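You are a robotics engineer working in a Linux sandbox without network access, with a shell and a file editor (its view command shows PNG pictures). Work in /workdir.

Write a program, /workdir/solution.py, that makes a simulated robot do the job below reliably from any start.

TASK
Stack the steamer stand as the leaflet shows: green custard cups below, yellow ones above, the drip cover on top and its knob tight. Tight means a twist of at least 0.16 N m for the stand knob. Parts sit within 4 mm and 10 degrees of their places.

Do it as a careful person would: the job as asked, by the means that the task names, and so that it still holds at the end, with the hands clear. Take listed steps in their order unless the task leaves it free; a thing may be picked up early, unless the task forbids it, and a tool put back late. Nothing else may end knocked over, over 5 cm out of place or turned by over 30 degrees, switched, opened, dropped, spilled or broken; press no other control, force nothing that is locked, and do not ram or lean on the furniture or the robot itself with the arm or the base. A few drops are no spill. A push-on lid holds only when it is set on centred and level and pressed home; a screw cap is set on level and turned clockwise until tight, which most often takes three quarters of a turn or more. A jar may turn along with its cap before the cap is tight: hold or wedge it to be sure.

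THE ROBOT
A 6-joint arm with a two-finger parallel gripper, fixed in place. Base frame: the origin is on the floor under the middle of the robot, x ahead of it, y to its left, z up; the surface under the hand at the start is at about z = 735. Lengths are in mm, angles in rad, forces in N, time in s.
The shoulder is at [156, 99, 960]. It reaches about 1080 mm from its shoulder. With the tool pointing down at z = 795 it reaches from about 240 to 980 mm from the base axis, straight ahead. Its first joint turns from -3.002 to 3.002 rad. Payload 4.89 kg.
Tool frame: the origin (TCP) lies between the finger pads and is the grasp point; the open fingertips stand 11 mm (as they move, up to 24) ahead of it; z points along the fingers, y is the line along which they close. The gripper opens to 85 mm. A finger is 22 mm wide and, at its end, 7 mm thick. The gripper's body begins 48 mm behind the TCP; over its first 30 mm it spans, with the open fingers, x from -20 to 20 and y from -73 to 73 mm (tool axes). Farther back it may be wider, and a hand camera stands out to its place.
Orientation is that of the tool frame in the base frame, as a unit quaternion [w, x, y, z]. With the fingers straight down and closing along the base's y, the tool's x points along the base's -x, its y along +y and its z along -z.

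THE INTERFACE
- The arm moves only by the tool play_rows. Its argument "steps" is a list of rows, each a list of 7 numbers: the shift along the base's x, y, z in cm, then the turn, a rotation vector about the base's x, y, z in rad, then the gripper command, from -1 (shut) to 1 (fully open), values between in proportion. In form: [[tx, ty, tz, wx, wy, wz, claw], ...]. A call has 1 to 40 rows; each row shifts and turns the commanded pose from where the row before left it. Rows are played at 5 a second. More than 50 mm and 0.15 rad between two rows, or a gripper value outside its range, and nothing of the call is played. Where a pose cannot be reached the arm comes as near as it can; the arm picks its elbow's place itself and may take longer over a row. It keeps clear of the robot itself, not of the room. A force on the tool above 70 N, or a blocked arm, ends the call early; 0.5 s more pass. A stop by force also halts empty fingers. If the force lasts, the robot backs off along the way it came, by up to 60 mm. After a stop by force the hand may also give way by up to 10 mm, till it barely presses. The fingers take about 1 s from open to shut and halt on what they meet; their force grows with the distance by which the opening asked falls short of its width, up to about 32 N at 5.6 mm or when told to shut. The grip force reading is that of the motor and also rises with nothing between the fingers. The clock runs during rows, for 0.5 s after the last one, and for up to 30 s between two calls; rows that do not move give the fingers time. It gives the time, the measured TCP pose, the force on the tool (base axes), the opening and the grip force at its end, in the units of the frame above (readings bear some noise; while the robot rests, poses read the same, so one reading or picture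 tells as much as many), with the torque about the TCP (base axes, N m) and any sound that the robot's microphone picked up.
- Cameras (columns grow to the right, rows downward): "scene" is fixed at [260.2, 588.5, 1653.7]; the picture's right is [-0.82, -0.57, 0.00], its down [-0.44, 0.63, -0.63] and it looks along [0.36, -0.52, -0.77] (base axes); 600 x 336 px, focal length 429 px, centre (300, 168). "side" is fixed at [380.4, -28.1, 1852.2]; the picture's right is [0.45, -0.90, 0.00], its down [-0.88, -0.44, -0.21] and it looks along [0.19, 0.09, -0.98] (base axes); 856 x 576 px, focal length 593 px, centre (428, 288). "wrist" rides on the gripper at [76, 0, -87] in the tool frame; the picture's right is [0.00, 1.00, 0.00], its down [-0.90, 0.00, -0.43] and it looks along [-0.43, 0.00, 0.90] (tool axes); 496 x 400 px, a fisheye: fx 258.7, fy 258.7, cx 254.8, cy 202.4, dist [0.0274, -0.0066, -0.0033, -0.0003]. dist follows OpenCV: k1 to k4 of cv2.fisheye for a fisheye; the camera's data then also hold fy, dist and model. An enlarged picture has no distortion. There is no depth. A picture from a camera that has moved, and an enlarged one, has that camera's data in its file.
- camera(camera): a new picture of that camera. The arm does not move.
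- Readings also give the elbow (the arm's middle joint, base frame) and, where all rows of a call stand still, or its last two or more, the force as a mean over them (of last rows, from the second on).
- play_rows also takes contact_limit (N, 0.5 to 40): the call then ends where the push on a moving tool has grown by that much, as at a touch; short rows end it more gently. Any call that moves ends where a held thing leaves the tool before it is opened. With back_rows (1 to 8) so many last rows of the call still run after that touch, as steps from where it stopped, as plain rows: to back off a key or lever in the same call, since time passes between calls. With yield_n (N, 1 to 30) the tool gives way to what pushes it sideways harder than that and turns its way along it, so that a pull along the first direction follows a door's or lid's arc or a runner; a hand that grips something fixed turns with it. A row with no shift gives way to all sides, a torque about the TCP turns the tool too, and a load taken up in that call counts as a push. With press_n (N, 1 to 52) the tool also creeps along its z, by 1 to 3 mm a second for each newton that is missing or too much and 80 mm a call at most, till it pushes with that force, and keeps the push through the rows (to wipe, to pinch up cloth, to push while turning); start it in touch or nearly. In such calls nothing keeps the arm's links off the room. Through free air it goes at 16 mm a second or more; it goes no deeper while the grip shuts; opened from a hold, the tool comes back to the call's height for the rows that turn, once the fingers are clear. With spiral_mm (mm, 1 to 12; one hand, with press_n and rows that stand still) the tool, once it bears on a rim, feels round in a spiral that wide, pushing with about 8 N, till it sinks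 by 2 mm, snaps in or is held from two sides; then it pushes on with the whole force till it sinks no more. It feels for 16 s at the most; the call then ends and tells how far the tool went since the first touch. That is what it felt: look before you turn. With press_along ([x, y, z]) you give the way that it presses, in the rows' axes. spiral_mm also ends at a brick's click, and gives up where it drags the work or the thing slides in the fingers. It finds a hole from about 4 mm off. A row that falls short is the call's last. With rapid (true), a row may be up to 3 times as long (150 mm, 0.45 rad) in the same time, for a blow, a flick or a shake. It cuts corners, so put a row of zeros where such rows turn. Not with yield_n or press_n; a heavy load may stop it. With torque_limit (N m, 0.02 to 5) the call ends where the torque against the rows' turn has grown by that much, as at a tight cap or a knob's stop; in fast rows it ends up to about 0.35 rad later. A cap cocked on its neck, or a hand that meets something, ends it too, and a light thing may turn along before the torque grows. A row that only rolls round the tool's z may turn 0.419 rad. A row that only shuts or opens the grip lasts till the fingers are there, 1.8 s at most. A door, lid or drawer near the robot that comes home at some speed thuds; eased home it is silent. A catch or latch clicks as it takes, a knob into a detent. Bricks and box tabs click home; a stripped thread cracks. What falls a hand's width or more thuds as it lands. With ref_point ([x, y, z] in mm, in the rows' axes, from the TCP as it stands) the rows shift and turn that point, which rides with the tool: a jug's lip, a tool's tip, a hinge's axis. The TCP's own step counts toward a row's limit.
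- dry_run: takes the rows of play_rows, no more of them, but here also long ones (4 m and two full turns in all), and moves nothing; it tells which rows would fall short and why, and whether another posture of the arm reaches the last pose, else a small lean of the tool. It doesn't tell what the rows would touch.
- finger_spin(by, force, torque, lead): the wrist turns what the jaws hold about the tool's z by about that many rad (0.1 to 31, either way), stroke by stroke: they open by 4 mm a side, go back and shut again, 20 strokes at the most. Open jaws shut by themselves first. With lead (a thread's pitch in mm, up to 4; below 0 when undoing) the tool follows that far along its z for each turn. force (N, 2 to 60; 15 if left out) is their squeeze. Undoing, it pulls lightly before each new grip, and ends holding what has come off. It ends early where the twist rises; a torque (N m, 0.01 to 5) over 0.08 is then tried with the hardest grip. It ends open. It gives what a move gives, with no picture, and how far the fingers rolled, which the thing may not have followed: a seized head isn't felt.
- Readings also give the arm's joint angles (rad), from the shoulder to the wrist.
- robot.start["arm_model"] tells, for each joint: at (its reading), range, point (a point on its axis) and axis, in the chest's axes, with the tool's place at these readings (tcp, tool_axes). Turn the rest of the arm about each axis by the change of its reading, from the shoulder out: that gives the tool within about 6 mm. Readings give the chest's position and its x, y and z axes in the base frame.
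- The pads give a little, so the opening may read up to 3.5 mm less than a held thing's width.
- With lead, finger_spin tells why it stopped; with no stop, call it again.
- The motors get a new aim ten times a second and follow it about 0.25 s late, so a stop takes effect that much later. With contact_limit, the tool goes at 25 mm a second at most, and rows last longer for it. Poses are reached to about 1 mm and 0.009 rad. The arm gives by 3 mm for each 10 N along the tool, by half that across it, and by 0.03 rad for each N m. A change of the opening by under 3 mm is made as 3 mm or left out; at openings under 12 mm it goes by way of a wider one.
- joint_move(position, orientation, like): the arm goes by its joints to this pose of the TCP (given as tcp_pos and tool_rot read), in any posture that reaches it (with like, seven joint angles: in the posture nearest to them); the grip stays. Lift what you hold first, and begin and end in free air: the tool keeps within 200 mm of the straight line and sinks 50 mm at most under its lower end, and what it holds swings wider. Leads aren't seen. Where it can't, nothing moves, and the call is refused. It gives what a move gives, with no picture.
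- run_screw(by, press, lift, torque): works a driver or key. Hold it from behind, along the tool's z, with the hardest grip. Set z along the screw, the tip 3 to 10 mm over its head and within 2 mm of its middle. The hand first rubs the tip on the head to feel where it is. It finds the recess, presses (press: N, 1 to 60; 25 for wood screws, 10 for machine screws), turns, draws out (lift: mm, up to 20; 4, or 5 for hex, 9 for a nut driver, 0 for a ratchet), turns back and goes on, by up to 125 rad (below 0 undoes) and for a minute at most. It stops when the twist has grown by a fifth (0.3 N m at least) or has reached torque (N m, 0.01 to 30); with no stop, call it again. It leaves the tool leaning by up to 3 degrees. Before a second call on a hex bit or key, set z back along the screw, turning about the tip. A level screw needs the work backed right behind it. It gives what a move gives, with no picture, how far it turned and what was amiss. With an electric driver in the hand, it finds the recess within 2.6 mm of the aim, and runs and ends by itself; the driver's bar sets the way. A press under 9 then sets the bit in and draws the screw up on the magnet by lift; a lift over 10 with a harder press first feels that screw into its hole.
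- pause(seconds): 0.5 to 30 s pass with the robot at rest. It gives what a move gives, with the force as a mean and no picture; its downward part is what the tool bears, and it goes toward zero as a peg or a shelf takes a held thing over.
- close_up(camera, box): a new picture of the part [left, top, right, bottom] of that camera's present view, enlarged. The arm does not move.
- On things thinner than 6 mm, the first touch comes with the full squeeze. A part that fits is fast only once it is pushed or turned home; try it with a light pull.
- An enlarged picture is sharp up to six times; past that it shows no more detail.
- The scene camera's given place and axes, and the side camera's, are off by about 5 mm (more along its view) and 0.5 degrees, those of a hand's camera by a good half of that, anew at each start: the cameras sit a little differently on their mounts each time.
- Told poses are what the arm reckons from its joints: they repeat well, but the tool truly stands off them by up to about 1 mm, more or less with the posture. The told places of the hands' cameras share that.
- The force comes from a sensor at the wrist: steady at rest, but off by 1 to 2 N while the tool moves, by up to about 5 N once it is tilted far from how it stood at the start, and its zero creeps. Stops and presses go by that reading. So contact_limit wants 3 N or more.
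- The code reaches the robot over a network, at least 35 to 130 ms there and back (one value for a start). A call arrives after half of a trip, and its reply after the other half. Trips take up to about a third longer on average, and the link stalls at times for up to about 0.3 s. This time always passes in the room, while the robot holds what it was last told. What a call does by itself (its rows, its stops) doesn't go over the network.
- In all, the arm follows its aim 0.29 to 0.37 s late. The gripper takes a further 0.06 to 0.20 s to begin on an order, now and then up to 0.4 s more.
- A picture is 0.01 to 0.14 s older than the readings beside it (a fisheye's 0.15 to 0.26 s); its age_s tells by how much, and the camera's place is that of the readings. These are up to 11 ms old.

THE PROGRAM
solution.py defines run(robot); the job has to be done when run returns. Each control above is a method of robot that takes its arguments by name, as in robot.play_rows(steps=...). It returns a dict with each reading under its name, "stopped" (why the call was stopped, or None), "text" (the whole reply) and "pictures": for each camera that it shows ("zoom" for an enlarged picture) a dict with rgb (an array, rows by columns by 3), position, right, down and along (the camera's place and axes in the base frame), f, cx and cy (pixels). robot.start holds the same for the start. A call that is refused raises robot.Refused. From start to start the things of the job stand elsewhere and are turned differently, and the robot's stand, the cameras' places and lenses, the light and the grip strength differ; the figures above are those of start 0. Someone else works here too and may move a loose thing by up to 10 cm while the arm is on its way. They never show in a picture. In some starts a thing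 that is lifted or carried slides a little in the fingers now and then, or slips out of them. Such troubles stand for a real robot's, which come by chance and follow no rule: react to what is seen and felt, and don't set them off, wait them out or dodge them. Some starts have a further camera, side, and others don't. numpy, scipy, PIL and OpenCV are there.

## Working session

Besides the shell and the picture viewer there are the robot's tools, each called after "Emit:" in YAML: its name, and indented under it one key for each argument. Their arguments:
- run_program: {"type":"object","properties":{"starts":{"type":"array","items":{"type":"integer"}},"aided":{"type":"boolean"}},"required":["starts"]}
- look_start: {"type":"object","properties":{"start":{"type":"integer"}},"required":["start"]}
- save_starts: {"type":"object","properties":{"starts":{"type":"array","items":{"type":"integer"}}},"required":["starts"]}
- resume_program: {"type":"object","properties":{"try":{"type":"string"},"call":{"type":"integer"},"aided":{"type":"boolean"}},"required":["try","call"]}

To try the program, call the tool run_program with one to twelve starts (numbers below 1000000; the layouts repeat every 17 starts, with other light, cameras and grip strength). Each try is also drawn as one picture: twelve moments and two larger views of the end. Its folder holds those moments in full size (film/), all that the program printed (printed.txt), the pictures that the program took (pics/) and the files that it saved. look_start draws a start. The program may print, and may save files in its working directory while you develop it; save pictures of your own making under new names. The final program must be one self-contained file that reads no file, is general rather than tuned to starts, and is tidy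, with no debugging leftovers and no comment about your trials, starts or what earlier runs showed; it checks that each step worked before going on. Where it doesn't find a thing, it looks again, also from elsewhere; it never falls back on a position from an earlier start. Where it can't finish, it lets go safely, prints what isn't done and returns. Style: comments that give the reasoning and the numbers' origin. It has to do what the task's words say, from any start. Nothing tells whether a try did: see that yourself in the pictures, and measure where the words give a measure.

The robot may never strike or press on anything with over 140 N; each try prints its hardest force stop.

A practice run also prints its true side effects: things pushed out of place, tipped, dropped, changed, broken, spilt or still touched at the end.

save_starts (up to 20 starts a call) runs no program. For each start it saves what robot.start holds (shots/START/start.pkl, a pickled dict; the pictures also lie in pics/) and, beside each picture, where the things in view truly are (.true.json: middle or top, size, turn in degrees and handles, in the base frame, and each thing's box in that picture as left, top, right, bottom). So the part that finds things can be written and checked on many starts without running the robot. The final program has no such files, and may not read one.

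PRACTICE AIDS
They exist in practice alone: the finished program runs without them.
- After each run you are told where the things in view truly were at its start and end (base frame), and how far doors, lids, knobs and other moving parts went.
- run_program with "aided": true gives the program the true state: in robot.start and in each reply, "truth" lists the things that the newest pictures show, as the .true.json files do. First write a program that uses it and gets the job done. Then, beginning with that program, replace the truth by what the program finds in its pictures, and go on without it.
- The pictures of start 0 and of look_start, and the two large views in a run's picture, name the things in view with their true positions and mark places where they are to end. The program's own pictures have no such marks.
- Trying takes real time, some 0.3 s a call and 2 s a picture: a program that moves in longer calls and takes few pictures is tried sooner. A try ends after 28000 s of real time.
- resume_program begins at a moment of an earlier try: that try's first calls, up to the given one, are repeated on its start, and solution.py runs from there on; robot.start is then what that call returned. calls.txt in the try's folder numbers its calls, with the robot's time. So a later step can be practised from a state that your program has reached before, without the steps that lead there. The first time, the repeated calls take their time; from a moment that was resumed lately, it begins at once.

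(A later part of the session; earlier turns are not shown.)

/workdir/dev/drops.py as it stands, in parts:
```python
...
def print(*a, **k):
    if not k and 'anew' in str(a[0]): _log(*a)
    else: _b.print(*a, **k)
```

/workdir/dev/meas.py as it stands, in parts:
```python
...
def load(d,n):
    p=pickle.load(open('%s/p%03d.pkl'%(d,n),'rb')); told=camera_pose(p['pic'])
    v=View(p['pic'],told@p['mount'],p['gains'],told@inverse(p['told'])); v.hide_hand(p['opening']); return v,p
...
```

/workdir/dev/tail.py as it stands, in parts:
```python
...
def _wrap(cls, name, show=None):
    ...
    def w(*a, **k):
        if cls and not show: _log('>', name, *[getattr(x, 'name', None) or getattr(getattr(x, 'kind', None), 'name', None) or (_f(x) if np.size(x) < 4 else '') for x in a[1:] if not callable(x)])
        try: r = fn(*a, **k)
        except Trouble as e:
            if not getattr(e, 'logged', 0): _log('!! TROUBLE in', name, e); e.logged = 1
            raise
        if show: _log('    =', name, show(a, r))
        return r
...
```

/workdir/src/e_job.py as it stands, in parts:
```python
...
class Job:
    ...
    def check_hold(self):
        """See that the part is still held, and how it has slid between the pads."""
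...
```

Emit:
run_program:
  starts: [9,12,0,1,3,4,6]
  aided: true

```text
start 9: the program ran to its end; ended at 1676 s after 732 calls; force stops 0; side effects: none; picture: runs/017_start9/film.png
truly, at the start (base frame, mm): steamer stand foot middle [556.0, 570.0, 810.0], turned -48.0 degrees; short spacer middle [615.0, 359.0, 745.0], turned -10.0 degrees; cup tier middle [313.0, 618.0, 744.0], turned -45.0 degrees; green custard cup middle [338.0, 793.0, 750.0], turned -96.0 degrees; green custard cup middle [269.0, 406.0, 750.0], turned -179.0 degrees; green custard cup middle [578.0, 293.0, 750.0], turned -5.0 degrees; green custard cup middle [728.0, 279.0, 750.0], turned 119.0 degrees; long spacer middle [721.0, 174.0, 750.0], turned 30.0 degrees; cup tier middle [463.0, 725.0, 744.0], turned -45.0 degrees; yellow custard cup middle [237.0, 774.0, 750.0], turned -43.0 degrees; yellow custard cup middle [389.0, 885.0, 750.0], turned -179.0 degrees; yellow custard cup middle [413.0, 480.0, 750.0], turned 54.0 degrees; yellow custard cup middle [645.0, 207.0, 750.0], turned 173.0 degrees; short spacer middle [387.0, 396.0, 745.0], turned 158.0 degrees; drip cover middle [718.0, 475.0, 750.0], turned -48.0 degrees; stand knob middle [466.0, 335.0, 749.0], turned -173.0 degrees
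truly, at the end (base frame, mm): steamer stand foot middle [556.0, 570.0, 810.0], turned -48.0 degrees; short spacer middle [604.0, 503.0, 746.0], turned -135.0 degrees; cup tier middle [556.0, 570.0, 778.0], turned -48.0 degrees; green custard cup middle [558.0, 621.0, 773.0], turned -7.0 degrees; green custard cup middle [554.0, 520.0, 773.0], turned -149.0 degrees; green custard cup middle [606.0, 568.0, 773.0], turned 150.0 degrees; green custard cup middle [506.0, 573.0, 773.0], turned 94.0 degrees; long spacer middle [556.0, 570.0, 802.0], turned 62.0 degrees; cup tier middle [161.0, 833.0, 760.0], turned -41.0 degrees; yellow custard cup middle [233.0, 779.0, 750.0], turned -44.0 degrees; yellow custard cup middle [389.0, 885.0, 750.0], turned -179.0 degrees; yellow custard cup middle [413.0, 480.0, 750.0], turned 54.0 degrees; yellow custard cup middle [645.0, 207.0, 750.0], turned 173.0 degrees; short spacer middle [557.0, 571.0, 759.0], turned 150.0 degrees; drip cover middle [718.0, 475.0, 750.0], turned -48.0 degrees; stand knob middle [466.0, 335.0, 749.0], turned -173.0 degrees
Gave up, as no cup tier is in sight. Not done: setting the cup tier, setting the yellow cup, setting the yellow cup, setting the yellow cup, setting the yellow cup, setting the short spacer, setting the drip cover, setting the knob, tightening the knob.

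start 12: the program ran to its end; ended at 1847 s after 776 calls; force stops 0; side effects: none; picture: runs/017_start12/film.png
truly, at the start (base frame, mm): steamer stand foot middle [700.0, 458.0, 810.0], turned 35.0 degrees; short spacer middle [711.0, 610.0, 745.0], turned 73.0 degrees; cup tier middle [358.0, 386.0, 744.0], turned -138.0 degrees; green custard cup middle [268.0, 520.0, 750.0], turned -156.0 degrees; green custard cup middle [339.0, 711.0, 750.0], turned 38.0 degrees; green custard cup middle [492.0, 339.0, 750.0], turned -46.0 degrees; green custard cup middle [561.0, 216.0, 750.0], turned 124.0 degrees; long spacer middle [929.0, 175.0, 750.0], turned 33.0 degrees; cup tier middle [520.0, 640.0, 744.0], turned -52.0 degrees; yellow custard cup middle [403.0, 528.0, 750.0], turned -134.0 degrees; yellow custard cup middle [469.0, 501.0, 750.0], turned -139.0 degrees; yellow custard cup middle [597.0, 374.0, 750.0], turned -150.0 degrees; yellow custard cup middle [873.0, 69.0, 750.0], turned 172.0 degrees; short spacer middle [729.0, 176.0, 745.0], turned 94.0 degrees; drip cover middle [991.0, 322.0, 750.0], turned -171.0 degrees; stand knob middle [616.0, 270.0, 749.0], turned 109.0 degrees
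truly, at the end (base frame, mm): steamer stand foot middle [700.0, 458.0, 810.0], turned 35.0 degrees; short spacer middle [700.0, 459.0, 759.0], turned 60.0 degrees; cup tier middle [700.0, 458.0, 778.0], turned -145.0 degrees; green custard cup middle [708.0, 508.0, 773.0], turned 36.0 degrees; green custard cup middle [691.0, 408.0, 773.0], turned -111.0 degrees; green custard cup middle [650.0, 468.0, 773.0], turned 59.0 degrees; green custard cup middle [750.0, 449.0, 773.0], turned -91.0 degrees; long spacer middle [700.0, 459.0, 802.0], turned 48.0 degrees; cup tier middle [531.0, 548.0, 762.0], turned -51.0 degrees; yellow custard cup middle [403.0, 528.0, 750.0], turned -134.0 degrees; yellow custard cup middle [469.0, 501.0, 750.0], turned -139.0 degrees; yellow custard cup middle [601.0, 374.0, 750.0], turned -152.0 degrees; yellow custard cup middle [873.0, 69.0, 750.0], turned 172.0 degrees; short spacer middle [729.0, 176.0, 745.0], turned 94.0 degrees; drip cover middle [991.0, 322.0, 750.0], turned -171.0 degrees; stand knob middle [616.0, 270.0, 749.0], turned 109.0 degrees
Gave up, as no cup tier is in sight. Not done: setting the cup tier, setting the yellow cup, setting the yellow cup, setting the yellow cup, setting the yellow cup, setting the short spacer, setting the drip cover, setting the knob, tightening the knob.

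start 0: the program ran to its end; ended at 1487 s after 610 calls; force stops 0; side effects: none; picture: runs/017_start0/film.png
truly, at the start (base frame, mm): steamer stand foot middle [419.0, 6.0, 810.0], turned 3.0 degrees; short spacer middle [574.0, 12.0, 745.0], turned 64.0 degrees; cup tier middle [550.0, 185.0, 744.0], turned -90.0 degrees; green custard cup middle [751.0, 429.0, 750.0], turned 85.0 degrees; green custard cup middle [374.0, 128.0, 750.0], turned 171.0 degrees; green custard cup middle [322.0, -200.0, 750.0], turned 66.0 degrees; green custard cup middle [414.0, -261.0, 750.0], turned 9.0 degrees; long spacer middle [656.0, -46.0, 750.0], turned -2.0 degrees; cup tier middle [752.0, 164.0, 744.0], turned -19.0 degrees; yellow custard cup middle [681.0, 326.0, 750.0], turned -10.0 degrees; yellow custard cup middle [574.0, 328.0, 750.0], turned -179.0 degrees; yellow custard cup middle [668.0, -217.0, 750.0], turned -106.0 degrees; yellow custard cup middle [615.0, -317.0, 750.0], turned 46.0 degrees; short spacer middle [650.0, -145.0, 745.0], turned -53.0 degrees; drip cover middle [771.0, -50.0, 750.0], turned -173.0 degrees; stand knob middle [770.0, -302.0, 749.0], turned 90.0 degrees
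truly, at the end (base frame, mm): steamer stand foot middle [419.0, 6.0, 810.0], turned 3.0 degrees; short spacer middle [420.0, 5.0, 759.0], turned 78.0 degrees; cup tier middle [419.0, 6.0, 778.0], turned -87.0 degrees; green custard cup middle [386.0, -32.0, 773.0], turned -53.0 degrees; green custard cup middle [457.0, -28.0, 773.0], turned -17.0 degrees; green custard cup middle [383.0, 39.0, 773.0], turned 74.0 degrees; green custard cup middle [453.0, 43.0, 773.0], turned -87.0 degrees; long spacer middle [502.0, 45.0, 746.0], turned 44.0 degrees; cup tier middle [752.0, 164.0, 744.0], turned -19.0 degrees; yellow custard cup middle [681.0, 326.0, 750.0], turned -10.0 degrees; yellow custard cup middle [574.0, 328.0, 750.0], turned -179.0 degrees; yellow custard cup middle [668.0, -217.0, 750.0], turned -106.0 degrees; yellow custard cup middle [615.0, -317.0, 750.0], turned 46.0 degrees; short spacer middle [650.0, -145.0, 745.0], turned -53.0 degrees; drip cover middle [771.0, -50.0, 750.0], turned -173.0 degrees; stand knob middle [770.0, -302.0, 749.0], turned 90.0 degrees
Gave up, as no long spacer is in sight. Not done: setting the long spacer, setting the cup tier, setting the yellow cup, setting the yellow cup, setting the yellow cup, setting the yellow cup, setting the short spacer, setting the drip cover, setting the knob, tightening the knob.

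start 1: the program ran to its end; ended at 1025 s after 476 calls; force stops 0; side effects: none; picture: runs/017_start1/film.png
truly, at the start (base frame, mm): steamer stand foot middle [673.0, 519.0, 810.0], turned 38.0 degrees; short spacer middle [630.0, 395.0, 745.0], turned -115.0 degrees; cup tier middle [341.0, 391.0, 744.0], turned -176.0 degrees; green custard cup middle [227.0, 652.0, 750.0], turned 24.0 degrees; green custard cup middle [361.0, 853.0, 750.0], turned 45.0 degrees; green custard cup middle [946.0, 215.0, 750.0], turned -119.0 degrees; green custard cup middle [688.0, 275.0, 750.0], turned -137.0 degrees; long spacer middle [688.0, 681.0, 750.0], turned -88.0 degrees; cup tier middle [481.0, 651.0, 744.0], turned -31.0 degrees; yellow custard cup middle [238.0, 548.0, 750.0], turned 142.0 degrees; yellow custard cup middle [450.0, 880.0, 750.0], turned -61.0 degrees; yellow custard cup middle [916.0, 305.0, 750.0], turned -163.0 degrees; yellow custard cup middle [718.0, 146.0, 750.0], turned 68.0 degrees; short spacer middle [833.0, 250.0, 745.0], turned 141.0 degrees; drip cover middle [826.0, 412.0, 750.0], turned -44.0 degrees; stand knob middle [461.0, 215.0, 749.0], turned 14.0 degrees
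truly, at the end (base frame, mm): steamer stand foot middle [673.0, 519.0, 810.0], turned 38.0 degrees; short spacer middle [673.0, 520.0, 759.0], turned 115.0 degrees; cup tier middle [673.0, 519.0, 778.0], turned -143.0 degrees; green custard cup middle [227.0, 650.0, 750.0], turned 25.0 degrees; green custard cup middle [331.0, 753.0, 754.0], turned 52.0 degrees; green custard cup middle [623.0, 526.0, 773.0], turned -143.0 degrees; green custard cup middle [723.0, 512.0, 773.0], turned 146.0 degrees; long spacer middle [688.0, 681.0, 750.0], turned -88.0 degrees; cup tier middle [296.0, 677.0, 761.0], turned -30.0 degrees; yellow custard cup middle [238.0, 548.0, 750.0], turned 142.0 degrees; yellow custard cup middle [450.0, 880.0, 750.0], turned -61.0 degrees; yellow custard cup middle [916.0, 305.0, 750.0], turned -163.0 degrees; yellow custard cup middle [718.0, 146.0, 750.0], turned 68.0 degrees; short spacer middle [833.0, 250.0, 745.0], turned 141.0 degrees; drip cover middle [826.0, 412.0, 750.0], turned -44.0 degrees; stand knob middle [461.0, 215.0, 749.0], turned 14.0 degrees
Gave up, as the green cup doesn't stand up. Not done: setting the green cup, setting the green cup, setting the long spacer, setting the cup tier, setting the yellow cup, setting the yellow cup, setting the yellow cup, setting the yellow cup, setting the short spacer, setting the drip cover, setting the knob, tightening the knob.

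start 3: the program ran to its end; ended at 1728 s after 739 calls; force stops 0; side effects: none; picture: runs/017_start3/film.png
truly, at the start (base frame, mm): steamer stand foot middle [549.0, 402.0, 810.0], turned -46.0 degrees; short spacer middle [626.0, 156.0, 745.0], turned 169.0 degrees; cup tier middle [272.0, 369.0, 744.0], turned 46.0 degrees; green custard cup middle [227.0, 641.0, 750.0], turned -110.0 degrees; green custard cup middle [367.0, 500.0, 750.0], turned 166.0 degrees; green custard cup middle [557.0, 239.0, 750.0], turned 111.0 degrees; green custard cup middle [872.0, 72.0, 750.0], turned 149.0 degrees; long spacer middle [468.0, 267.0, 750.0], turned 179.0 degrees; cup tier middle [516.0, 622.0, 744.0], turned -45.0 degrees; yellow custard cup middle [84.0, 438.0, 750.0], turned -134.0 degrees; yellow custard cup middle [301.0, 737.0, 750.0], turned -114.0 degrees; yellow custard cup middle [428.0, 206.0, 750.0], turned -11.0 degrees; yellow custard cup middle [533.0, 118.0, 750.0], turned -62.0 degrees; short spacer middle [894.0, 259.0, 745.0], turned -8.0 degrees; drip cover middle [759.0, 342.0, 750.0], turned -58.0 degrees; stand knob middle [742.0, 54.0, 749.0], turned -41.0 degrees
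truly, at the end (base frame, mm): steamer stand foot middle [549.0, 402.0, 810.0], turned -46.0 degrees; short spacer middle [550.0, 402.0, 759.0], turned -37.0 degrees; cup tier middle [549.0, 402.0, 778.0], turned 44.0 degrees; green custard cup middle [225.0, 645.0, 754.0], turned -110.0 degrees; green custard cup middle [499.0, 403.0, 773.0], turned -35.0 degrees; green custard cup middle [599.0, 402.0, 773.0], turned 29.0 degrees; green custard cup middle [549.0, 453.0, 771.0], turned 52.0 degrees; long spacer middle [468.0, 267.0, 750.0], turned 179.0 degrees; cup tier middle [206.0, 696.0, 764.0], turned -49.0 degrees; yellow custard cup middle [84.0, 438.0, 750.0], turned -134.0 degrees; yellow custard cup middle [302.0, 737.0, 750.0], turned -114.0 degrees; yellow custard cup middle [428.0, 206.0, 750.0], turned -11.0 degrees; yellow custard cup middle [533.0, 118.0, 750.0], turned -62.0 degrees; short spacer middle [894.0, 259.0, 745.0], turned -8.0 degrees; drip cover middle [759.0, 342.0, 750.0], turned -58.0 degrees; stand knob middle [742.0, 54.0, 749.0], turned -41.0 degrees
Gave up, as no green cup is in sight. Not done: setting the green cup, setting the long spacer, setting the cup tier, setting the yellow cup, setting the yellow cup, setting the yellow cup, setting the yellow cup, setting the short spacer, setting the drip cover, setting the knob, tightening the knob.

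start 4: the program ran to its end; ended at 1479 s after 769 calls; force stops 0; side effects: none; picture: runs/017_start4/film.png
truly, at the start (base frame, mm): steamer stand foot middle [571.0, 655.0, 810.0], turned -50.0 degrees; short spacer middle [369.0, 519.0, 745.0], turned 18.0 degrees; cup tier middle [270.0, 606.0, 744.0], turned -46.0 degrees; green custard cup middle [300.0, 835.0, 750.0], turned -42.0 degrees; green custard cup middle [322.0, 462.0, 750.0], turned 67.0 degrees; green custard cup middle [669.0, 201.0, 750.0], turned 142.0 degrees; green custard cup middle [470.0, 222.0, 750.0], turned -129.0 degrees; long spacer middle [490.0, 286.0, 750.0], turned 140.0 degrees; cup tier middle [400.0, 750.0, 744.0], turned -44.0 degrees; yellow custard cup middle [223.0, 796.0, 750.0], turned -108.0 degrees; yellow custard cup middle [348.0, 962.0, 750.0], turned 34.0 degrees; yellow custard cup middle [464.0, 482.0, 750.0], turned -16.0 degrees; yellow custard cup middle [877.0, 465.0, 750.0], turned 106.0 degrees; short spacer middle [509.0, 348.0, 745.0], turned 112.0 degrees; drip cover middle [696.0, 518.0, 750.0], turned 126.0 degrees; stand knob middle [448.0, 401.0, 749.0], turned 19.0 degrees
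truly, at the end (base frame, mm): steamer stand foot middle [571.0, 655.0, 810.0], turned -50.0 degrees; short spacer middle [572.0, 655.0, 845.0], turned -19.0 degrees; cup tier middle [571.0, 655.0, 826.0], turned 39.0 degrees; green custard cup middle [567.0, 605.0, 773.0], turned -33.0 degrees; green custard cup middle [521.0, 660.0, 773.0], turned -89.0 degrees; green custard cup middle [621.0, 651.0, 773.0], turned -88.0 degrees; green custard cup middle [576.0, 706.0, 773.0], turned 111.0 degrees; long spacer middle [572.0, 656.0, 802.0], turned 129.0 degrees; cup tier middle [571.0, 655.0, 778.0], turned -50.0 degrees; yellow custard cup middle [521.0, 660.0, 821.0], turned 166.0 degrees; yellow custard cup middle [567.0, 605.0, 821.0], turned 40.0 degrees; yellow custard cup middle [576.0, 705.0, 821.0], turned -161.0 degrees; yellow custard cup middle [621.0, 651.0, 821.0], turned -112.0 degrees; short spacer middle [572.0, 655.0, 759.0], turned 121.0 degrees; drip cover middle [572.0, 655.0, 859.0], turned 128.0 degrees; stand knob middle [571.0, 655.0, 889.0], turned 150.0 degrees
The stand is stacked and its knob is tight.

start 6: the program ran to its end; ended at 751 s after 349 calls; force stops 0; side effects: none; picture: runs/017_start6/film.png
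truly, at the start (base frame, mm): steamer stand foot middle [630.0, -100.0, 810.0], turned -90.0 degrees; short spacer middle [391.0, -226.0, 745.0], turned 65.0 degrees; cup tier middle [534.0, 80.0, 744.0], turned -93.0 degrees; green custard cup middle [479.0, 237.0, 750.0], turned 21.0 degrees; green custard cup middle [770.0, -101.0, 750.0], turned 147.0 degrees; green custard cup middle [719.0, -519.0, 750.0], turned -113.0 degrees; green custard cup middle [736.0, -434.0, 750.0], turned -122.0 degrees; long spacer middle [645.0, -425.0, 750.0], turned 29.0 degrees; cup tier middle [736.0, 104.0, 744.0], turned -74.0 degrees; yellow custard cup middle [410.0, -95.0, 750.0], turned 17.0 degrees; yellow custard cup middle [515.0, -130.0, 750.0], turned 75.0 degrees; yellow custard cup middle [644.0, -507.0, 750.0], turned -172.0 degrees; yellow custard cup middle [477.0, -249.0, 750.0], turned -46.0 degrees; short spacer middle [547.0, -481.0, 745.0], turned -20.0 degrees; drip cover middle [677.0, -276.0, 750.0], turned -91.0 degrees; stand knob middle [398.0, -332.0, 749.0], turned 14.0 degrees
truly, at the end (base frame, mm): steamer stand foot middle [630.0, -100.0, 810.0], turned -90.0 degrees; short spacer middle [630.0, -101.0, 759.0], turned -177.0 degrees; cup tier middle [630.0, -100.0, 778.0], turned -90.0 degrees; green custard cup middle [665.0, -64.0, 771.0], turned -141.0 degrees; green custard cup middle [666.0, -134.0, 773.0], turned -117.0 degrees; green custard cup middle [595.0, -64.0, 773.0], turned -124.0 degrees; green custard cup middle [677.0, -483.0, 758.0], turned 99.0 degrees; long spacer middle [606.0, -441.0, 750.0], turned 19.0 degrees; cup tier middle [736.0, 104.0, 744.0], turned -74.0 degrees; yellow custard cup middle [410.0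, -95.0, 750.0], turned 17.0 degrees; yellow custard cup middle [515.0, -130.0, 750.0], turned 75.0 degrees; yellow custard cup middle [644.0, -511.0, 750.0], turned -175.0 degrees; yellow custard cup middle [477.0, -250.0, 750.0], turned -46.0 degrees; short spacer middle [547.0, -481.0, 745.0], turned -20.0 degrees; drip cover middle [677.0, -276.0, 750.0], turned -91.0 degrees; stand knob middle [398.0, -332.0, 749.0], turned 14.0 degrees
Gave up, as that is a yellow cup, not a green cup. Not done: setting the green cup, setting the long spacer, setting the cup tier, setting the yellow cup, setting the yellow cup, setting the yellow cup, setting the yellow cup, setting the short spacer, setting the drip cover, setting the knob, tightening the knob.
```

```bash
cd /workdir && for s in 9 12 0 1 3 6; do echo == $s; grep -n -E '^!!|FALLEN|heard' runs/017_start$s/log.txt | grep -v 'fetch drop' | sed -E 's/d_tool.*TRUE/TRUE/; s/TROUBLE in //; s/ yaw [-0-9.]+//g' | cut -c1-150 | awk '{k=$0; sub(/^[0-9]+:/,"",k); if(k!=p) print; p=k}' | tail -13; done
```

```text
== 9
114:!! DROPPED short spacer lean 0.1 way
206:!! DROPPED cup tier lean 0.0 onto yellow cup
269:!! lose_stand the stand isn't where it was
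377:!! DROPPED green cup lean -0.8 way
518:!! pick_up a move fell short (stopped in row 5: the held thing left the tool; the commanded pose is now the measured one)
560:!! DROPPED green cup lean 0.4 way
589:    fit FALLEN green cup q=1.00 n=73 [446.0, 796.0, 749.2] tilt 180.0 TRUE green custar [446.0, 797.0, 750.0] tilt 180 z [735.0, 765.0]
915:!! find no cup tier is in sight
== 12
148:!! DROPPED short spacer lean -0.4 way
241:!! DROPPED cup tier lean 0.0 onto yellow cup
332:!! DROPPED green cup lean -0.3 way
413:    fit FALLEN green cup q=1.00 n=72 [487.5, 293.5, 749.0] tilt 180.0 TRUE green custar [488.0, 294.0, 750.0] tilt 180 z [735.0, 765.0]
571:!! DROPPED green cup lean 0.1 way
600:    fit FALLEN green cup q=1.00 n=75 [422.8, 729.8, 749.2] tilt 180.0 TRUE green custar [444.0, 639.0, 819.0] tilt 4 z [802.0, 837.0]
922:!! find no cup tier is in sight
== 0
318:!! DROPPED green cup lean -0.2 way
413:!! DROPPED green cup lean 0.2 way
491:    fit FALLEN green cup q=0.88 n=130 [919.4, 409.3, 758.0] tilt 90.3 TRUE green custar [919.0, 409.0, 759.0] tilt 90 z [730.0, 788.0]
530:    fit FALLEN green cup q=0.94 n=144 [780.0, 343.7, 756.8] tilt 85.8 TRUE green custar [780.0, 343.0, 759.0] tilt 90 z [729.0, 790.0]
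635:!! DROPPED long spacer lean 0.0 way
796:!! find no long spacer is in sight
== 1
687:    fit FALLEN green cup q=0.98 n=126 [332.2, 755.8, 753.4] tilt 14.9 TRUE green custar [332.0, 756.0, 754.0] tilt 16 z [732.0, 776.0]
726:    fit FALLEN green cup q=1.00 n=128 [332.7, 755.4, 753.5] tilt 15.4 TRUE green custar [333.0, 755.0, 754.0] tilt 17 z [732.0, 776.0]
765:    fit FALLEN green cup q=0.98 n=126 [333.7, 753.6, 753.3] tilt 13.2 TRUE green custar [334.0, 754.0, 754.0] tilt 15 z [731.0, 777.0]
791:!! travel a move fell short (out of reach)
833:    fit FALLEN green cup q=0.97 n=125 [332.3, 753.4, 753.3] tilt 16.3 TRUE green custar [332.0, 754.0, 754.0] tilt 17 z [731.0, 778.0]
872:    fit FALLEN green cup q=0.95 n=122 [332.1, 753.5, 753.5] tilt 16.5 TRUE green custar [332.0, 754.0, 754.0] tilt 16 z [731.0, 777.0]
912:    fit FALLEN green cup q=0.99 n=128 [335.4, 750.7, 753.2] tilt 14.1 TRUE green custar [335.0, 751.0, 754.0] tilt 16 z [732.0, 776.0]
951:    fit FALLEN green cup q=0.97 n=122 [334.8, 753.2, 753.5] tilt 12.5 TRUE green custar [335.0, 754.0, 754.0] tilt 14 z [732.0, 776.0]
990:    fit FALLEN green cup q=0.97 n=124 [331.7, 755.6, 753.6] tilt 15.0 TRUE green custar [332.0, 756.0, 754.0] tilt 16 z [730.0, 778.0]
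1029:    fit FALLEN green cup q=0.96 n=121 [334.4, 753.4, 753.1] tilt 12.3 TRUE green custar [335.0, 754.0, 754.0] tilt 14 z [731.0, 776.0]
1068:    fit FALLEN green cup q=0.98 n=126 [333.8, 751.8, 753.5] tilt 14.6 TRUE green custar [334.0, 752.0, 754.0] tilt 15 z [732.0, 776.0]
1107:    fit FALLEN green cup q=0.99 n=126 [332.4, 754.3, 752.9] tilt 13.4 TRUE green custar [332.0, 754.0, 754.0] tilt 14 z [733.0, 775.0]
1130:!! fetch the green cup doesn't stand up
== 3
114:!! DROPPED short spacer lean -0.1 way
143:    fit FALLEN short spacer q=1.00 n=120 [551.2, 295.3, 745.5] tilt 90.8 TRUE short spacer [552.0, 295.0, 746.0] tilt 90 z [731.0, 761.0]
182:    fit FALLEN short spacer q=1.00 n=120 [639.6, 244.5, 746.4] tilt 90.7 TRUE short spacer [641.0, 244.0, 746.0] tilt 90 z [733.0, 759.0]
284:!! DROPPED cup tier lean 0.0 onto green cup
375:!! DROPPED green cup lean -0.2 onto drip cover
404:    fit FALLEN green cup q=0.99 n=72 [746.2, 198.6, 749.8] tilt 180.0 TRUE green custar [777.0, 312.0, 819.0] tilt 10 z [800.0, 839.0]
509:!! DROPPED green cup lean 0.1 way
538:    fit FALLEN green cup q=1.00 n=74 [424.3, 553.1, 749.8] tilt 180.0 TRUE green custar [425.0, 554.0, 750.0] tilt 180 z [735.0, 765.0]
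840:!! find no green cup is in sight
== 6
114:!! DROPPED short spacer lean 0.6 way
255:!! DROPPED green cup lean -0.4 way
350:!! DROPPED green cup lean -0.0 way
379:    fit FALLEN green cup q=0.57 n=82 [679.6, -481.2, 756.7] tilt 69.2 TRUE green custar [677.0, -483.0, 758.0] tilt 70 z [722.0, 794.0]
381:!! plan_grasp the hand can't get at the green cup
512:!! pick_up that is a yellow cup, not a green cup
```

```bash
cd /workdir && sed -n 206,222p runs/017_start9/log.txt | grep -E "take_in|camera|^>" | cut -c1-220; sed -n 241,256p runs/017_start12/log.txt | grep -E "take_in|camera|^>" | cut -c1-220; echo; sed -n '382,400p;490,560p' runs/017_start6/log.txt | grep -E "take_in|camera|^> (pick|meas)|!!|fit" | cut -c1-200; sed -n 262,270p runs/017_start9/log.txt | cut -c1-220
```

```text
> let_go
> view_of [151.6, 805.7]
  #90 camera {'camera': 'wrist'}
    = take_in 12: *ct(311,617) dc(717,474) gc(730,275) gc(580,292) gc(267,408) *gc(341,793) k(467,334) ls(719,174) *yc(390,886) yc(647,205) yc(409,481) *yc(242,778)
> step cup tier 34.0
> fetch cup tier
> find cup tier
> view_of [311.0, 617.1]
> let_go
> view_of [522.1, 487.7]
  #107 camera {'camera': 'wrist'}
    = take_in 13: ct(360,389) dc(989,324) *gc(336,713) *gc(265,522) *gc(562,215) *gc(493,337) *k(615,271) ls(927,177) *ss(727,182) yc(876,74) *yc(600,374) *yc(402,531) *yc(462,497)
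> step cup tier 34.0
> fetch cup tier
> find cup tier
> view_of [359.8, 388.6]

  #155 camera {'camera': 'wrist'}
    = take_in 12: ct(737,106) *dc(677,-277) gc(479,240) *gc(684,-487) *gc(722,-519) k(399,-331) *ls(607,-440) *ss(547,-480) yc(479,-252) yc(516,-132) yc(410,-98) *yc(648,-513)
  #157 camera {'camera': 'wrist'}
    = take_in 12: ct(737,106) *dc(676,-276) gc(479,240) *gc(722,-520) *gc(680,-483) k(399,-331) *ls(606,-440) *ss(549,-481) yc(479,-252) yc(516,-132) yc(410,-98) *yc(645,-512)
> pick_up green cup
    fit fit_deck cup tier q=0.83 n=211 [629.8, -99.1, 768.7] yaw 0.4 tilt 2.4 d_tool [-0.4, 0.4, -0.6] [-0.4, -2.4, 0.1] TRUE cup tier [630.0, -100.0, 778.0] yaw -90.0 tilt 2 z [765.0, 792.0]
  #198 close_up {'camera': 'wrist', 'box': [213, 124, 297, 208]}
    fit sits green cup q=0.64 n=77 [664.4, -63.4, 755.0] yaw 0.4 tilt 2.4 d_tool [-0.5, -0.4, 0.5] [-0.0, 0.0, 0.0] TRUE green custar [665.0, -64.0, 771.0] yaw -141.0 tilt 2 z [755.0, 787.0]
  #200 camera {'camera': 'wrist'}
    = take_in 9: ct(737,106) *dc(677,-276) *gc(646,-512) k(399,-331) *ls(607,-441) *ss(548,-480) yc(479,-252) yc(516,-132) yc(410,-98)
> pick_up green cup
> measure green cup 
  #203 close_up {'camera': 'wrist', 'box': [191, 145, 313, 267]}
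    fit fit_standing green cup q=0.50 n=56 [645.0, -509.5, 733.5] yaw -0.0 tilt 0.0 d_tool [2.5, 1.5, 0.8] [0.0, 0.0, 0.0] TRUE yellow custa [644.0, -511.0, 750.0] yaw -175.0 tilt 0 z [735.0, 765.0]
    fit fit_standing yellow cup q=0.97 n=108 [644.7, -509.4, 733.8] yaw 0.0 tilt 0.0 d_tool [2.8, 1.4, 0.5] [-0.0, -0.0, -0.0] TRUE yellow custa [644.0, -511.0, 750.0] yaw -175.0 tilt 0 z [735.0, 765.
!! TROUBLE in pick_up that is a yellow cup, not a green cup
  #205 camera {'camera': 'wrist'}
    = take_in 9: ct(737,106) *dc(676,-276) k(399,-331) *ls(607,-441) *ss(547,-481) yc(479,-252) yc(516,-132) yc(410,-98) *yc(678,-486)
  #207 camera {'camera': 'wrist'}
    = take_in 9: ct(737,106) *dc(675,-274) *k(399,-331) ls(607,-441) *ss(545,-480) yc(410,-98) yc(678,-486) *yc(480,-248) *yc(517,-128)
  #209 camera {'camera': 'wrist'}
    = take_in 10: *ct(734,104) *dc(675,-276) *gc(678,-484) *k(399,-331) *ls(607,-441) *ss(545,-480) *yc(516,-130) *yc(649,-516) *yc(409,-95) *yc(478,-253)
  #211 camera {'camera': 'wrist'}
    = take_in 10: *ct(735,105) *dc(675,-276) gc(678,-484) k(399,-331) ls(607,-441) ss(545,-480) yc(649,-516) *yc(478,-253) *yc(516,-133) *yc(410,-98)
  #213 camera {'camera': 'wrist'}
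    = take_in 10: *ct(735,106) dc(675,-276) gc(678,-484) k(399,-331) ls(607,-441) ss(545,-480) yc(649,-516) yc(478,-253) yc(516,-133) yc(410,-98)
  #215 camera {'camera': 'wrist'}
    = take_in 10: *ct(736,105) *dc(675,-274) gc(678,-484) k(399,-331) ls(607,-441) ss(545,-480) yc(649,-516) yc(478,-253) yc(516,-133) yc(410,-98)
  #217 camera {'camera': 'wrist'}
    = take_in 10: ct(736,105) *dc(677,-276) *gc(647,-513) *gc(679,-484) k(399,-331) *ls(606,-440) *ss(548,-479) yc(478,-253) yc(516,-133) yc(410,-98)
  #219 camera {'camera': 'wrist'}
    = take_in 10: ct(736,105) dc(677,-276) *gc(646,-510) *gc(683,-484) k(399,-331) *ls(606,-441) *ss(546,-481) yc(478,-253) yc(516,-133) yc(410,-98)
  #221 camera {'camera': 'wrist'}
    = take_in 10: *ct(736,105) dc(677,-276) gc(646,-510) gc(683,-484) k(399,-331) ls(606,-441) ss(546,-481) yc(478,-253) yc(516,-133) yc(410,-98)
  #223 camera {'camera': 'wrist'}
  #112 play_rows 21 {'contact_limit': 7} t=229 [555.7, 571.6, 898.4] F [0.9, -1.3, 0.2] M [0.03, -0.14, 0.01] op 24.0 24.7 j6 -0.365 (2s) stopped in row 4: the force on the tool changed by as much as was asked; the comma
  #113 play_rows 5  t=230 [555.3, 571.5, 901.7] F [1.3, -3.1, -1.4] M [0.05, -0.11, -0.01] op 24.0 24.5 j6 -0.571 (2s) 
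  #114 play_rows 21 {'contact_limit': 7} t=232 [555.2, 571.0, 898.6] F [0.7, -1.6, -0.1] M [0.04, -0.16, -0.01] op 24.0 24.0 j6 -0.569 (3s) stopped in row 4: the force on the tool changed by as much as was asked; the com
  #115 play_rows 5  t=233 [555.1, 571.4, 901.2] F [-0.6, -0.9, -1.1] M [0.01, -0.13, 0.0] op 24.0 24.2 j6 -0.298 (3s) 
  #116 play_rows 21 {'contact_limit': 7} t=235 [556.2, 571.6, 897.9] F [1.1, -0.7, 0.5] M [-0.01, -0.08, 0.0] op 24.0 24.6 j6 -0.298 (2s) stopped in row 4: the force on the tool changed by as much as was asked; the comma
  #117 play_rows 4  t=236 [554.6, 571.3, 933.5] F [-0.6, -0.2, -1.4] M [0.02, -0.08, -0.01] op 24.0 24.6 j6 -0.297 (2s) 
> lose_stand
!! TROUBLE in lose_stand the stand isn't where it was
Beginning the step anew, as the stand isn't where it was.
```

```bash
cd /workdir && grep -n -E "fit_post" runs/017_start9/log.txt | cut -c1-200; sed -n 228,262p runs/017_start9/log.txt | grep -v -E "^>|travel" | cut -c1-215; grep -l "lose_stand" runs/01[2-7]*/log.txt
```

```text
80:    = fit_post ('q=0.81', [0.2, -0.0, -0.0], 'yaw 41.1', 'TRUE steamer stan [556.0, 570.0, 810.0] yaw -48.0 tilt 0 z [735.0, 885.0]')
290:    = fit_post ('q=0.84', [0.1, -0.1, -0.1], 'yaw 41.1', 'TRUE short spacer [557.0, 571.0, 759.0] yaw 150.0 tilt 0 z [749.0, 769.0]')
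  #93 play_rows 2  t=198 [299.9, 588.6, 940.1] F [-0.4, 0.2, 0.1] M [-0.02, -0.05, 0.0] op 38.1 0.0 j6 -0.204 (1s) 
  #94 play_rows 11  t=200 [312.5, 618.8, 818.9] F [-0.5, -0.1, 1.1] M [0.03, -0.07, 0.0] op 38.1 0.1 j6 -0.201 (2s) 
  #95 close_up {'camera': 'wrist', 'box': [116, 43, 384, 311]}
    fit fit_standing cup tier q=0.97 n=295 [312.9, 617.7, 735.0] yaw 45.2 tilt 0.0 d_tool [-0.0, -0.2, -0.2] [0.0, -0.0, -0.1] TRUE cup tier [313.0, 618.0, 744.0] yaw -45.0 tilt 0 z [735.0, 753.0]
  #96 play_rows 4  t=202 [312.8, 617.1, 799.5] F [-0.1, 0.0, 0.7] M [0.01, -0.02, 0.01] op 38.1 0.1 j6 -0.195 (1s) 
  #97 play_rows 8 {'contact_limit': 5.0} t=204 [312.5, 617.2, 764.0] F [-0.7, -0.5, 1.0] M [0.07, -0.09, 0.02] op 38.1 0.1 j6 -0.204 (1s) 
  #98 close_up {'camera': 'wrist', 'box': [81, 34, 417, 370]}
    fit still_there cup tier q=0.97 n=230 [313.0, 617.6, 735.0] yaw 45.2 tilt 0.0 d_tool [0.1, -0.1, -0.1] [-0.0, -0.0, 0.0] TRUE cup tier [313.0, 618.0, 744.0] yaw -45.0 tilt 0 z [735.0, 753.0]
  #99 play_rows 2  t=206 [312.4, 617.4, 764.0] F [-0.9, -0.8, 0.5] M [0.08, 0.04, 0.05] op 24.0 24.5 j6 -0.204 (3s) 
  #100 play_rows 7  t=208 [313.4, 618.3, 818.4] F [-0.6, -0.3, -1.2] M [0.05, -0.08, -0.01] op 24.0 23.9 j6 -0.199 (3s) 
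  #101 close_up {'camera': 'wrist', 'box': [82, 34, 418, 370]}
    fit check_hold cup tier q=0.89 n=207 [313.9, 618.1, 789.6] yaw 45.2 tilt 0.7 d_tool [0.2, -0.2, -0.5] [-0.0, -0.0, -0.1] TRUE cup tier [314.0, 619.0, 799.0] yaw -45.0 tilt 1 z [788.0, 809.0]
  #102 play_rows 19  t=213 [385.4, 611.6, 934.6] F [-1.0, 0.1, -1.2] M [-0.01, -0.14, -0.01] op 24.0 24.6 j6 -0.991 (5s) 
  #103 close_up {'camera': 'wrist', 'box': [48, 9, 194, 155]}
    fit fit_deck foot q=1.00 n=83 [555.4, 569.7, 734.9] yaw 0.0 tilt 0.1 d_tool [1.7, 1.0, -0.1] [0.0, 0.0, 0.0] TRUE short spacer [557.0, 571.0, 759.0] yaw 150.0 tilt 0 z [749.0, 769.0]
  #104 play_rows 20  t=218 [555.7, 571.2, 934.0] F [-0.7, -0.4, -1.4] M [0.05, -0.1, -0.01] op 24.0 23.9 j6 -0.429 (5s) 
  #105 close_up {'camera': 'wrist', 'box': [82, 34, 418, 370]}
    fit check_hold cup tier q=0.73 n=170 [555.9, 571.3, 904.8] yaw 40.8 tilt 0.2 d_tool [0.2, -0.1, 0.0] [-0.0, -0.0, 0.1] TRUE cup tier [556.0, 572.0, 914.0] yaw -49.0 tilt 0 z [905.0, 923.0]
  #106 play_rows 4  t=219 [556.0, 571.8, 917.8] F [-0.6, -0.5, -0.6] M [0.08, -0.08, 0.01] op 24.0 24.4 j6 -0.438 (2s) 
  #107 play_rows 27 {'contact_limit': 7} t=222 [556.2, 571.0, 897.6] F [-0.1, -0.7, 0.4] M [0.02, -0.07, -0.01] op 24.0 24.5 j6 -0.438 (3s) stopped in row 10: the force on the tool changed by as much as was asked; t
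  #108 play_rows 20 {'contact_limit': 7} t=223 [556.2, 570.6, 897.2] F [-0.6, -1.7, -0.1] M [0.01, -0.07, 0.0] op 24.0 25.1 j6 -0.438 (2s) stopped in row 3: the force on the tool changed by as much as was asked; the
  #109 play_rows 4  t=224 [555.2, 571.5, 901.7] F [-0.2, -0.6, -1.4] M [0.06, -0.03, 0.01] op 24.0 24.3 j6 -0.501 (2s) 
  #110 play_rows 21 {'contact_limit': 7} t=226 [556.3, 571.1, 897.5] F [0.0, -0.5, 0.3] M [0.04, -0.11, 0.0] op 24.0 24.6 j6 -0.501 (2s) stopped in row 4: the force on the tool changed by as much as was asked; the c
  #111 play_rows 4  t=227 [555.3, 571.2, 901.2] F [0.5, -2.1, -1.8] M [-0.05, -0.08, -0.01] op 24.0 24.3 j6 -0.365 (2s) 
  #112 play_rows 21 {'contact_limit': 7} t=229 [555.7, 571.6, 898.4] F [0.9, -1.3, 0.2] M [0.03, -0.14, 0.01] op 24.0 24.7 j6 -0.365 (2s) stopped in row 4: the force on the tool changed by as much as was asked; the 
runs/017_start9/log.txt
```

```bash
cd /workdir && cat > dev/thr.py <<'EOF'
import re,glob,pickle,numpy as np,sys
for d in sorted(sum([glob.glob('runs/%s_start*'%r) for r in sys.argv[1:]],[])):
    L=open(d+'/log.txt').read().split('\n'); st=None
    for i,l in enumerate(L):
        m=re.match(r'== STEP (\d+) call (\d+)',l)
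        if m:
            try: st=pickle.load(open('%s/state%03d.pkl'%(d,int(m.group(2))),'rb'))['stand']
            except Exception: st=None
        if re.match(r'> thread (34|82)',l) and st is not None:
            rows=[];held=None
            for k in L[i+1:i+60]:
                if k.startswith('> let_go') or k.startswith('!!'): break
                m=re.search(r'fit check_hold.*?\[([-\d., ]+)\]',k)
                if m: held=np.array(eval(m.group(1)))[:2]-last[:2]; rows=[]
                m=re.search(r'play_rows.* t=\d+ \[([-\d., ]+)\]',k)
                if m: last=np.array(eval(m.group(1))); rows.append((last,'stopped' in k))
            if held is not None and len(rows)>1:
                print(d[5:],l[9:11],len(rows)-1,' '.join('%s%s'%(np.round(r[:2]+held-st[:2,3],1).tolist(),'@%.0f'%(r[2]-764) if s else '') for r,s in rows[:4]))
EOF
python3 dev/thr.py 015 016 017 | cut -c1-150
```

```text
015_start10 34 1 [1.0, 0.2] [0.8, 0.1]
015_start11 34 1 [-0.9, 0.4] [-0.5, -0.2]
015_start11 82 1 [0.4, 0.6] [0.0, 0.2]
015_start12 34 1 [-0.1, 0.5] [-0.2, -0.1]
015_start13 34 1 [-0.2, 0.4] [0.0, 0.2]
015_start14 34 1 [0.0, -0.5] [-0.2, -0.2]
015_start15 34 1 [-0.9, 0.4] [0.2, 0.4]
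015_start15 82 1 [-0.4, 0.4] [-0.2, 0.2]
015_start8 34 2 [0.6, -0.4] [0.7, -0.2]@134 [0.2, -0.6]
015_start8 82 1 [-0.5, -0.6] [0.2, -0.1]
015_start9 34 1 [0.3, -0.7] [0.7, -0.2]
016_start10 34 1 [-0.1, 0.1] [0.3, -0.1]
016_start10 82 1 [0.4, -0.9] [-0.2, -0.7]
016_start12 34 1 [0.6, 0.4] [0.7, 0.6]
016_start13 34 1 [0.0, 1.4] [0.3, 0.9]
016_start13 82 1 [-0.3, 0.4] [-0.0, 0.1]@82
016_start14 34 1 [0.6, -0.1] [0.7, -0.2]
016_start14 82 1 [1.0, 0.4] [0.4, 0.4]
016_start16 34 1 [0.3, 0.6] [-0.1, 0.2]
016_start16 82 1 [0.6, -0.4] [-0.0, 0.0]
016_start2 34 1 [-0.2, -0.1] [0.2, -0.4]
016_start2 82 1 [0.5, -0.1] [0.6, -0.2]
016_start5 34 1 [-1.1, 0.0] [-0.9, 0.1]
016_start5 82 1 [-0.2, -0.2] [-0.3, 0.2]
016_start9 34 1 [-0.5, -0.2] [0.1, 0.2]
017_start0 34 1 [-0.6, 0.1] [-0.3, -0.2]
017_start1 34 1 [-0.7, 0.7] [0.4, 0.1]
017_start12 34 1 [0.9, -0.5] [0.5, -0.4]
017_start3 34 1 [-0.7, 0.1] [-0.2, 0.7]
017_start4 34 1 [-0.1, 0.2] [-0.1, -0.0]
017_start4 82 1 [-0.1, -0.4] [0.5, 0.2]
017_start6 34 1 [-0.5, 0.3] [-0.6, -0.1]
017_start9 34 11 [0.4, 0.3] [0.6, -0.5]@134 [0.6, -0.9]@133 [-0.4, 0.0]
017_start9 34 1 [-0.4, -0.2] [0.2, -0.2]
```

```bash
cd /workdir && grep -n -E "fit_deck foot|solve_mount|STEP|DROPPED" runs/017_start9/log.txt | sed -E 's/TRUE.*//' | cut -c1-140 | head -24; python3 -c "
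import pickle,glob
for f in sorted(glob.glob('runs/017_start9/state*.pkl'))[:6]: print(f[-7:],pickle.load(open(f,'rb'))['stand'][:3,3].round(1))"; sed -n 150,175p runs/017_start9/log.txt | grep -E "fit|#" | cut -c1-170
```

```text
68:    = solve_mount ([1.11, 1.63, 2.95], 0.13, 'table', np.float64(734.8))
78:    fit fit_deck foot q=1.00 n=114 [556.0, 569.9, 734.9] yaw -0.0 tilt 0.0 d_tool [0.1, 0.2, -0.1] [-0.0, 0.0, -0.0] 
81:== STEP 0 call 36 real 101
114:!! DROPPED short spacer lean 0.1 way
124:== STEP 0 call 53 real 131
159:    fit fit_deck foot q=1.00 n=113 [556.3, 570.0, 734.7] yaw -0.0 tilt 0.1 d_tool [-0.2, -0.1, 0.1] [-0.0, 0.0, -0.0] 
171:    fit fit_deck foot q=1.00 n=114 [555.8, 571.6, 734.8] yaw -0.0 tilt 0.1 d_tool [-0.9, 1.4, -0.1] [-0.1, -0.0, 0.0] 
174:== STEP 1 call 73 real 170
206:!! DROPPED cup tier lean 0.0 onto yellow cup
216:== STEP 1 call 90 real 199
250:    fit fit_deck foot q=1.00 n=83 [555.4, 569.7, 734.9] yaw 0.0 tilt 0.1 d_tool [1.7, 1.0, -0.1] [0.0, 0.0, 0.0] 
288:    fit fit_deck foot q=1.00 n=114 [556.1, 570.2, 734.7] yaw -0.0 tilt 0.2 d_tool [-1.4, 0.6, 0.1] [-0.0, 0.0, -0.0] 
296:== STEP 1 call 129 real 279
330:    fit fit_deck foot q=1.00 n=82 [556.6, 569.7, 735.4] yaw 0.0 tilt 0.1 d_tool [-0.8, -0.1, -0.7] [-0.1, -0.2, -0.0] 
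344:== STEP 2 call 149 real 321
377:!! DROPPED green cup lean -0.8 way
387:== STEP 2 call 166 real 347
439:== STEP 3 call 187 real 385
492:== STEP 4 call 209 real 426
527:== STEP 4 call 222 real 443
560:!! DROPPED green cup lean 0.4 way
570:== STEP 4 call 239 real 471
661:== STEP 5 call 277 real 547
713:== STEP 6 call 298 real 585
036.pkl [556.  569.9 734.8]
053.pkl [556.  569.9 734.8]
073.pkl [555.8 571.6 734.8]
090.pkl [555.8 571.6 734.8]
129.pkl [556.1 570.2 734.8]
149.pkl [556.2 570.2 734.8]
  #64 close_up {'camera': 'wrist', 'box': [197, 195, 299, 297]}
    fit check_hold short spacer q=0.97 n=76 [387.2, 395.4, 789.3] yaw -0.6 tilt 0.5 d_tool [-0.2, -0.3, -0.2] [0.0, -0.0, -0.0] TRUE short spacer [387.0, 396.0, 799.0] ya
  #65 play_rows 29  t=152 [556.2, 569.7, 933.9] F [-1.1, -0.3, -0.1] M [0.04, -0.16, 0.0] op 21.6 24.2 j6 -0.171 (7s) 
  #66 close_up {'camera': 'wrist', 'box': [176, 72, 330, 226]}
    fit fit_deck foot q=1.00 n=113 [556.3, 570.0, 734.7] yaw -0.0 tilt 0.1 d_tool [-0.2, -0.1, 0.1] [-0.0, 0.0, -0.0] TRUE steamer stan [556.0, 570.0, 810.0] yaw -48.0 ti
  #67 close_up {'camera': 'wrist', 'box': [197, 196, 299, 298]}
    fit check_hold short spacer q=0.99 n=76 [556.8, 569.5, 905.1] yaw 1.4 tilt 0.5 d_tool [-0.2, -0.3, 0.0] [0.0, -0.0, -0.0] TRUE short spacer [557.0, 570.0, 915.0] yaw 
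  #68 play_rows 4  t=153 [555.9, 570.5, 917.4] F [-0.4, 0.0, 0.1] M [0.01, -0.06, 0.0] op 21.6 23.8 j6 -0.176 (2s) 
  #69 play_rows 26 {'contact_limit': 7} t=159 [556.1, 570.2, 839.1] F [-0.4, -0.3, 0.5] M [0.03, -0.06, 0.02] op 21.6 24.3 j6 -0.178 (7s) 
  #70 play_rows 2  t=160 [556.2, 570.2, 839.1] F [-0.5, 0.0, 0.7] M [0.01, -0.07, 0.02] op 35.5 0.1 j6 -0.178 (1s) 
  #71 play_rows 9  t=163 [555.7, 570.1, 941.0] F [-0.5, -0.1, 0.2] M [0.02, -0.08, 0.01] op 35.5 0.0 j6 -0.18 (2s) 
  #72 close_up {'camera': 'wrist', 'box': [176, 72, 326, 222]}
    fit fit_deck foot q=1.00 n=114 [555.8, 571.6, 734.8] yaw -0.0 tilt 0.1 d_tool [-0.9, 1.4, -0.1] [-0.1, -0.0, 0.0] TRUE short spacer [557.0, 571.0, 759.0] yaw 150.0 ti
  #73 close_up {'camera': 'wrist', 'box': [210, 114, 294, 198]}
    fit sits short spacer q=1.00 n=89 [556.8, 570.9, 749.0] yaw 41.1 tilt 0.0 d_tool [-0.1, -1.2, -0.2] [-0.0, 0.0, 0.0] TRUE short spacer [557.0, 571.0, 759.0] yaw 150.0
```

```bash
cd /workdir && cat > dev/deck.py <<'EOF'
import re,glob,numpy as np,sys
R={}
for d in sorted(sum([glob.glob('runs/%s_start*'%r) for r in sys.argv[1:]],[])):
    F=[];ctx=[]
    for l in open(d+'/log.txt'):
        if l.startswith('> '): ctx.append(l.split()[1])
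        m=re.match(r'    fit fit_deck (foot|cup tier) q=(\S+) n=\d+ (\[.*?\]) yaw \S+ tilt (\S+)',l)
        if m and float(m.group(2))>0.55:
            c=[x for x in ctx if x in('sits','glance_at_stand','set_cup','hover_over_post','find_stand')][-1]
            F.append((m.group(1),c,np.array(eval(m.group(3))),float(m.group(4))))
    foot=[f[2] for f in F if f[0]=='foot']
    if not foot: continue
    med=np.median(foot,0)
    for k,c,p,t in F: R.setdefault((k,c),[]).append(np.hypot(*(p-med)[:2]))
for k,v in sorted(R.items()): print(k,len(v),np.percentile(v,[50,80,90,97,100]).round(2))
EOF
python3 dev/deck.py 012 013 015 016 017; python3 - <<'EOF'
import pickle
for n in (66,72,73):
    p=pickle.load(open('/workdir/runs/017_start9/p%03d.pkl'%n,'rb'))['pic']; print(n,{k:v for k,v in p.items() if k in('position','along','age_s')})
EOF
```

```text
('cup tier', 'glance_at_stand') 24 [0.83 1.31 1.58 1.76 1.84]
('cup tier', 'hover_over_post') 28 [0.31 0.45 0.56 0.65 0.68]
('cup tier', 'set_cup') 149 [0.5  0.71 0.81 0.91 1.12]
('cup tier', 'sits') 219 [0.4  0.58 0.73 0.86 1.14]
('foot', 'find_stand') 32 [0.14 0.16 0.21 0.23 0.25]
('foot', 'glance_at_stand') 33 [0.71 1.33 1.57 1.77 2.3 ]
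('foot', 'hover_over_post') 31 [0.11 0.22 0.25 0.3  0.3 ]
('foot', 'sits') 31 [0.15 0.27 0.3  0.49 1.67]
66 {'position': array([ 504.3,  513.2, 1020.7]), 'along': array([ 0.2885,  0.323 , -0.9014]), 'age_s': 0.209}
72 {'position': array([ 504.4,  512.7, 1027.3]), 'along': array([ 0.2844,  0.3341, -0.8986]), 'age_s': 0.211}
73 {'position': array([ 504.5,  512.7, 1027.3]), 'along': array([ 0.2843,  0.3342, -0.8986]), 'age_s': 0.211}
```

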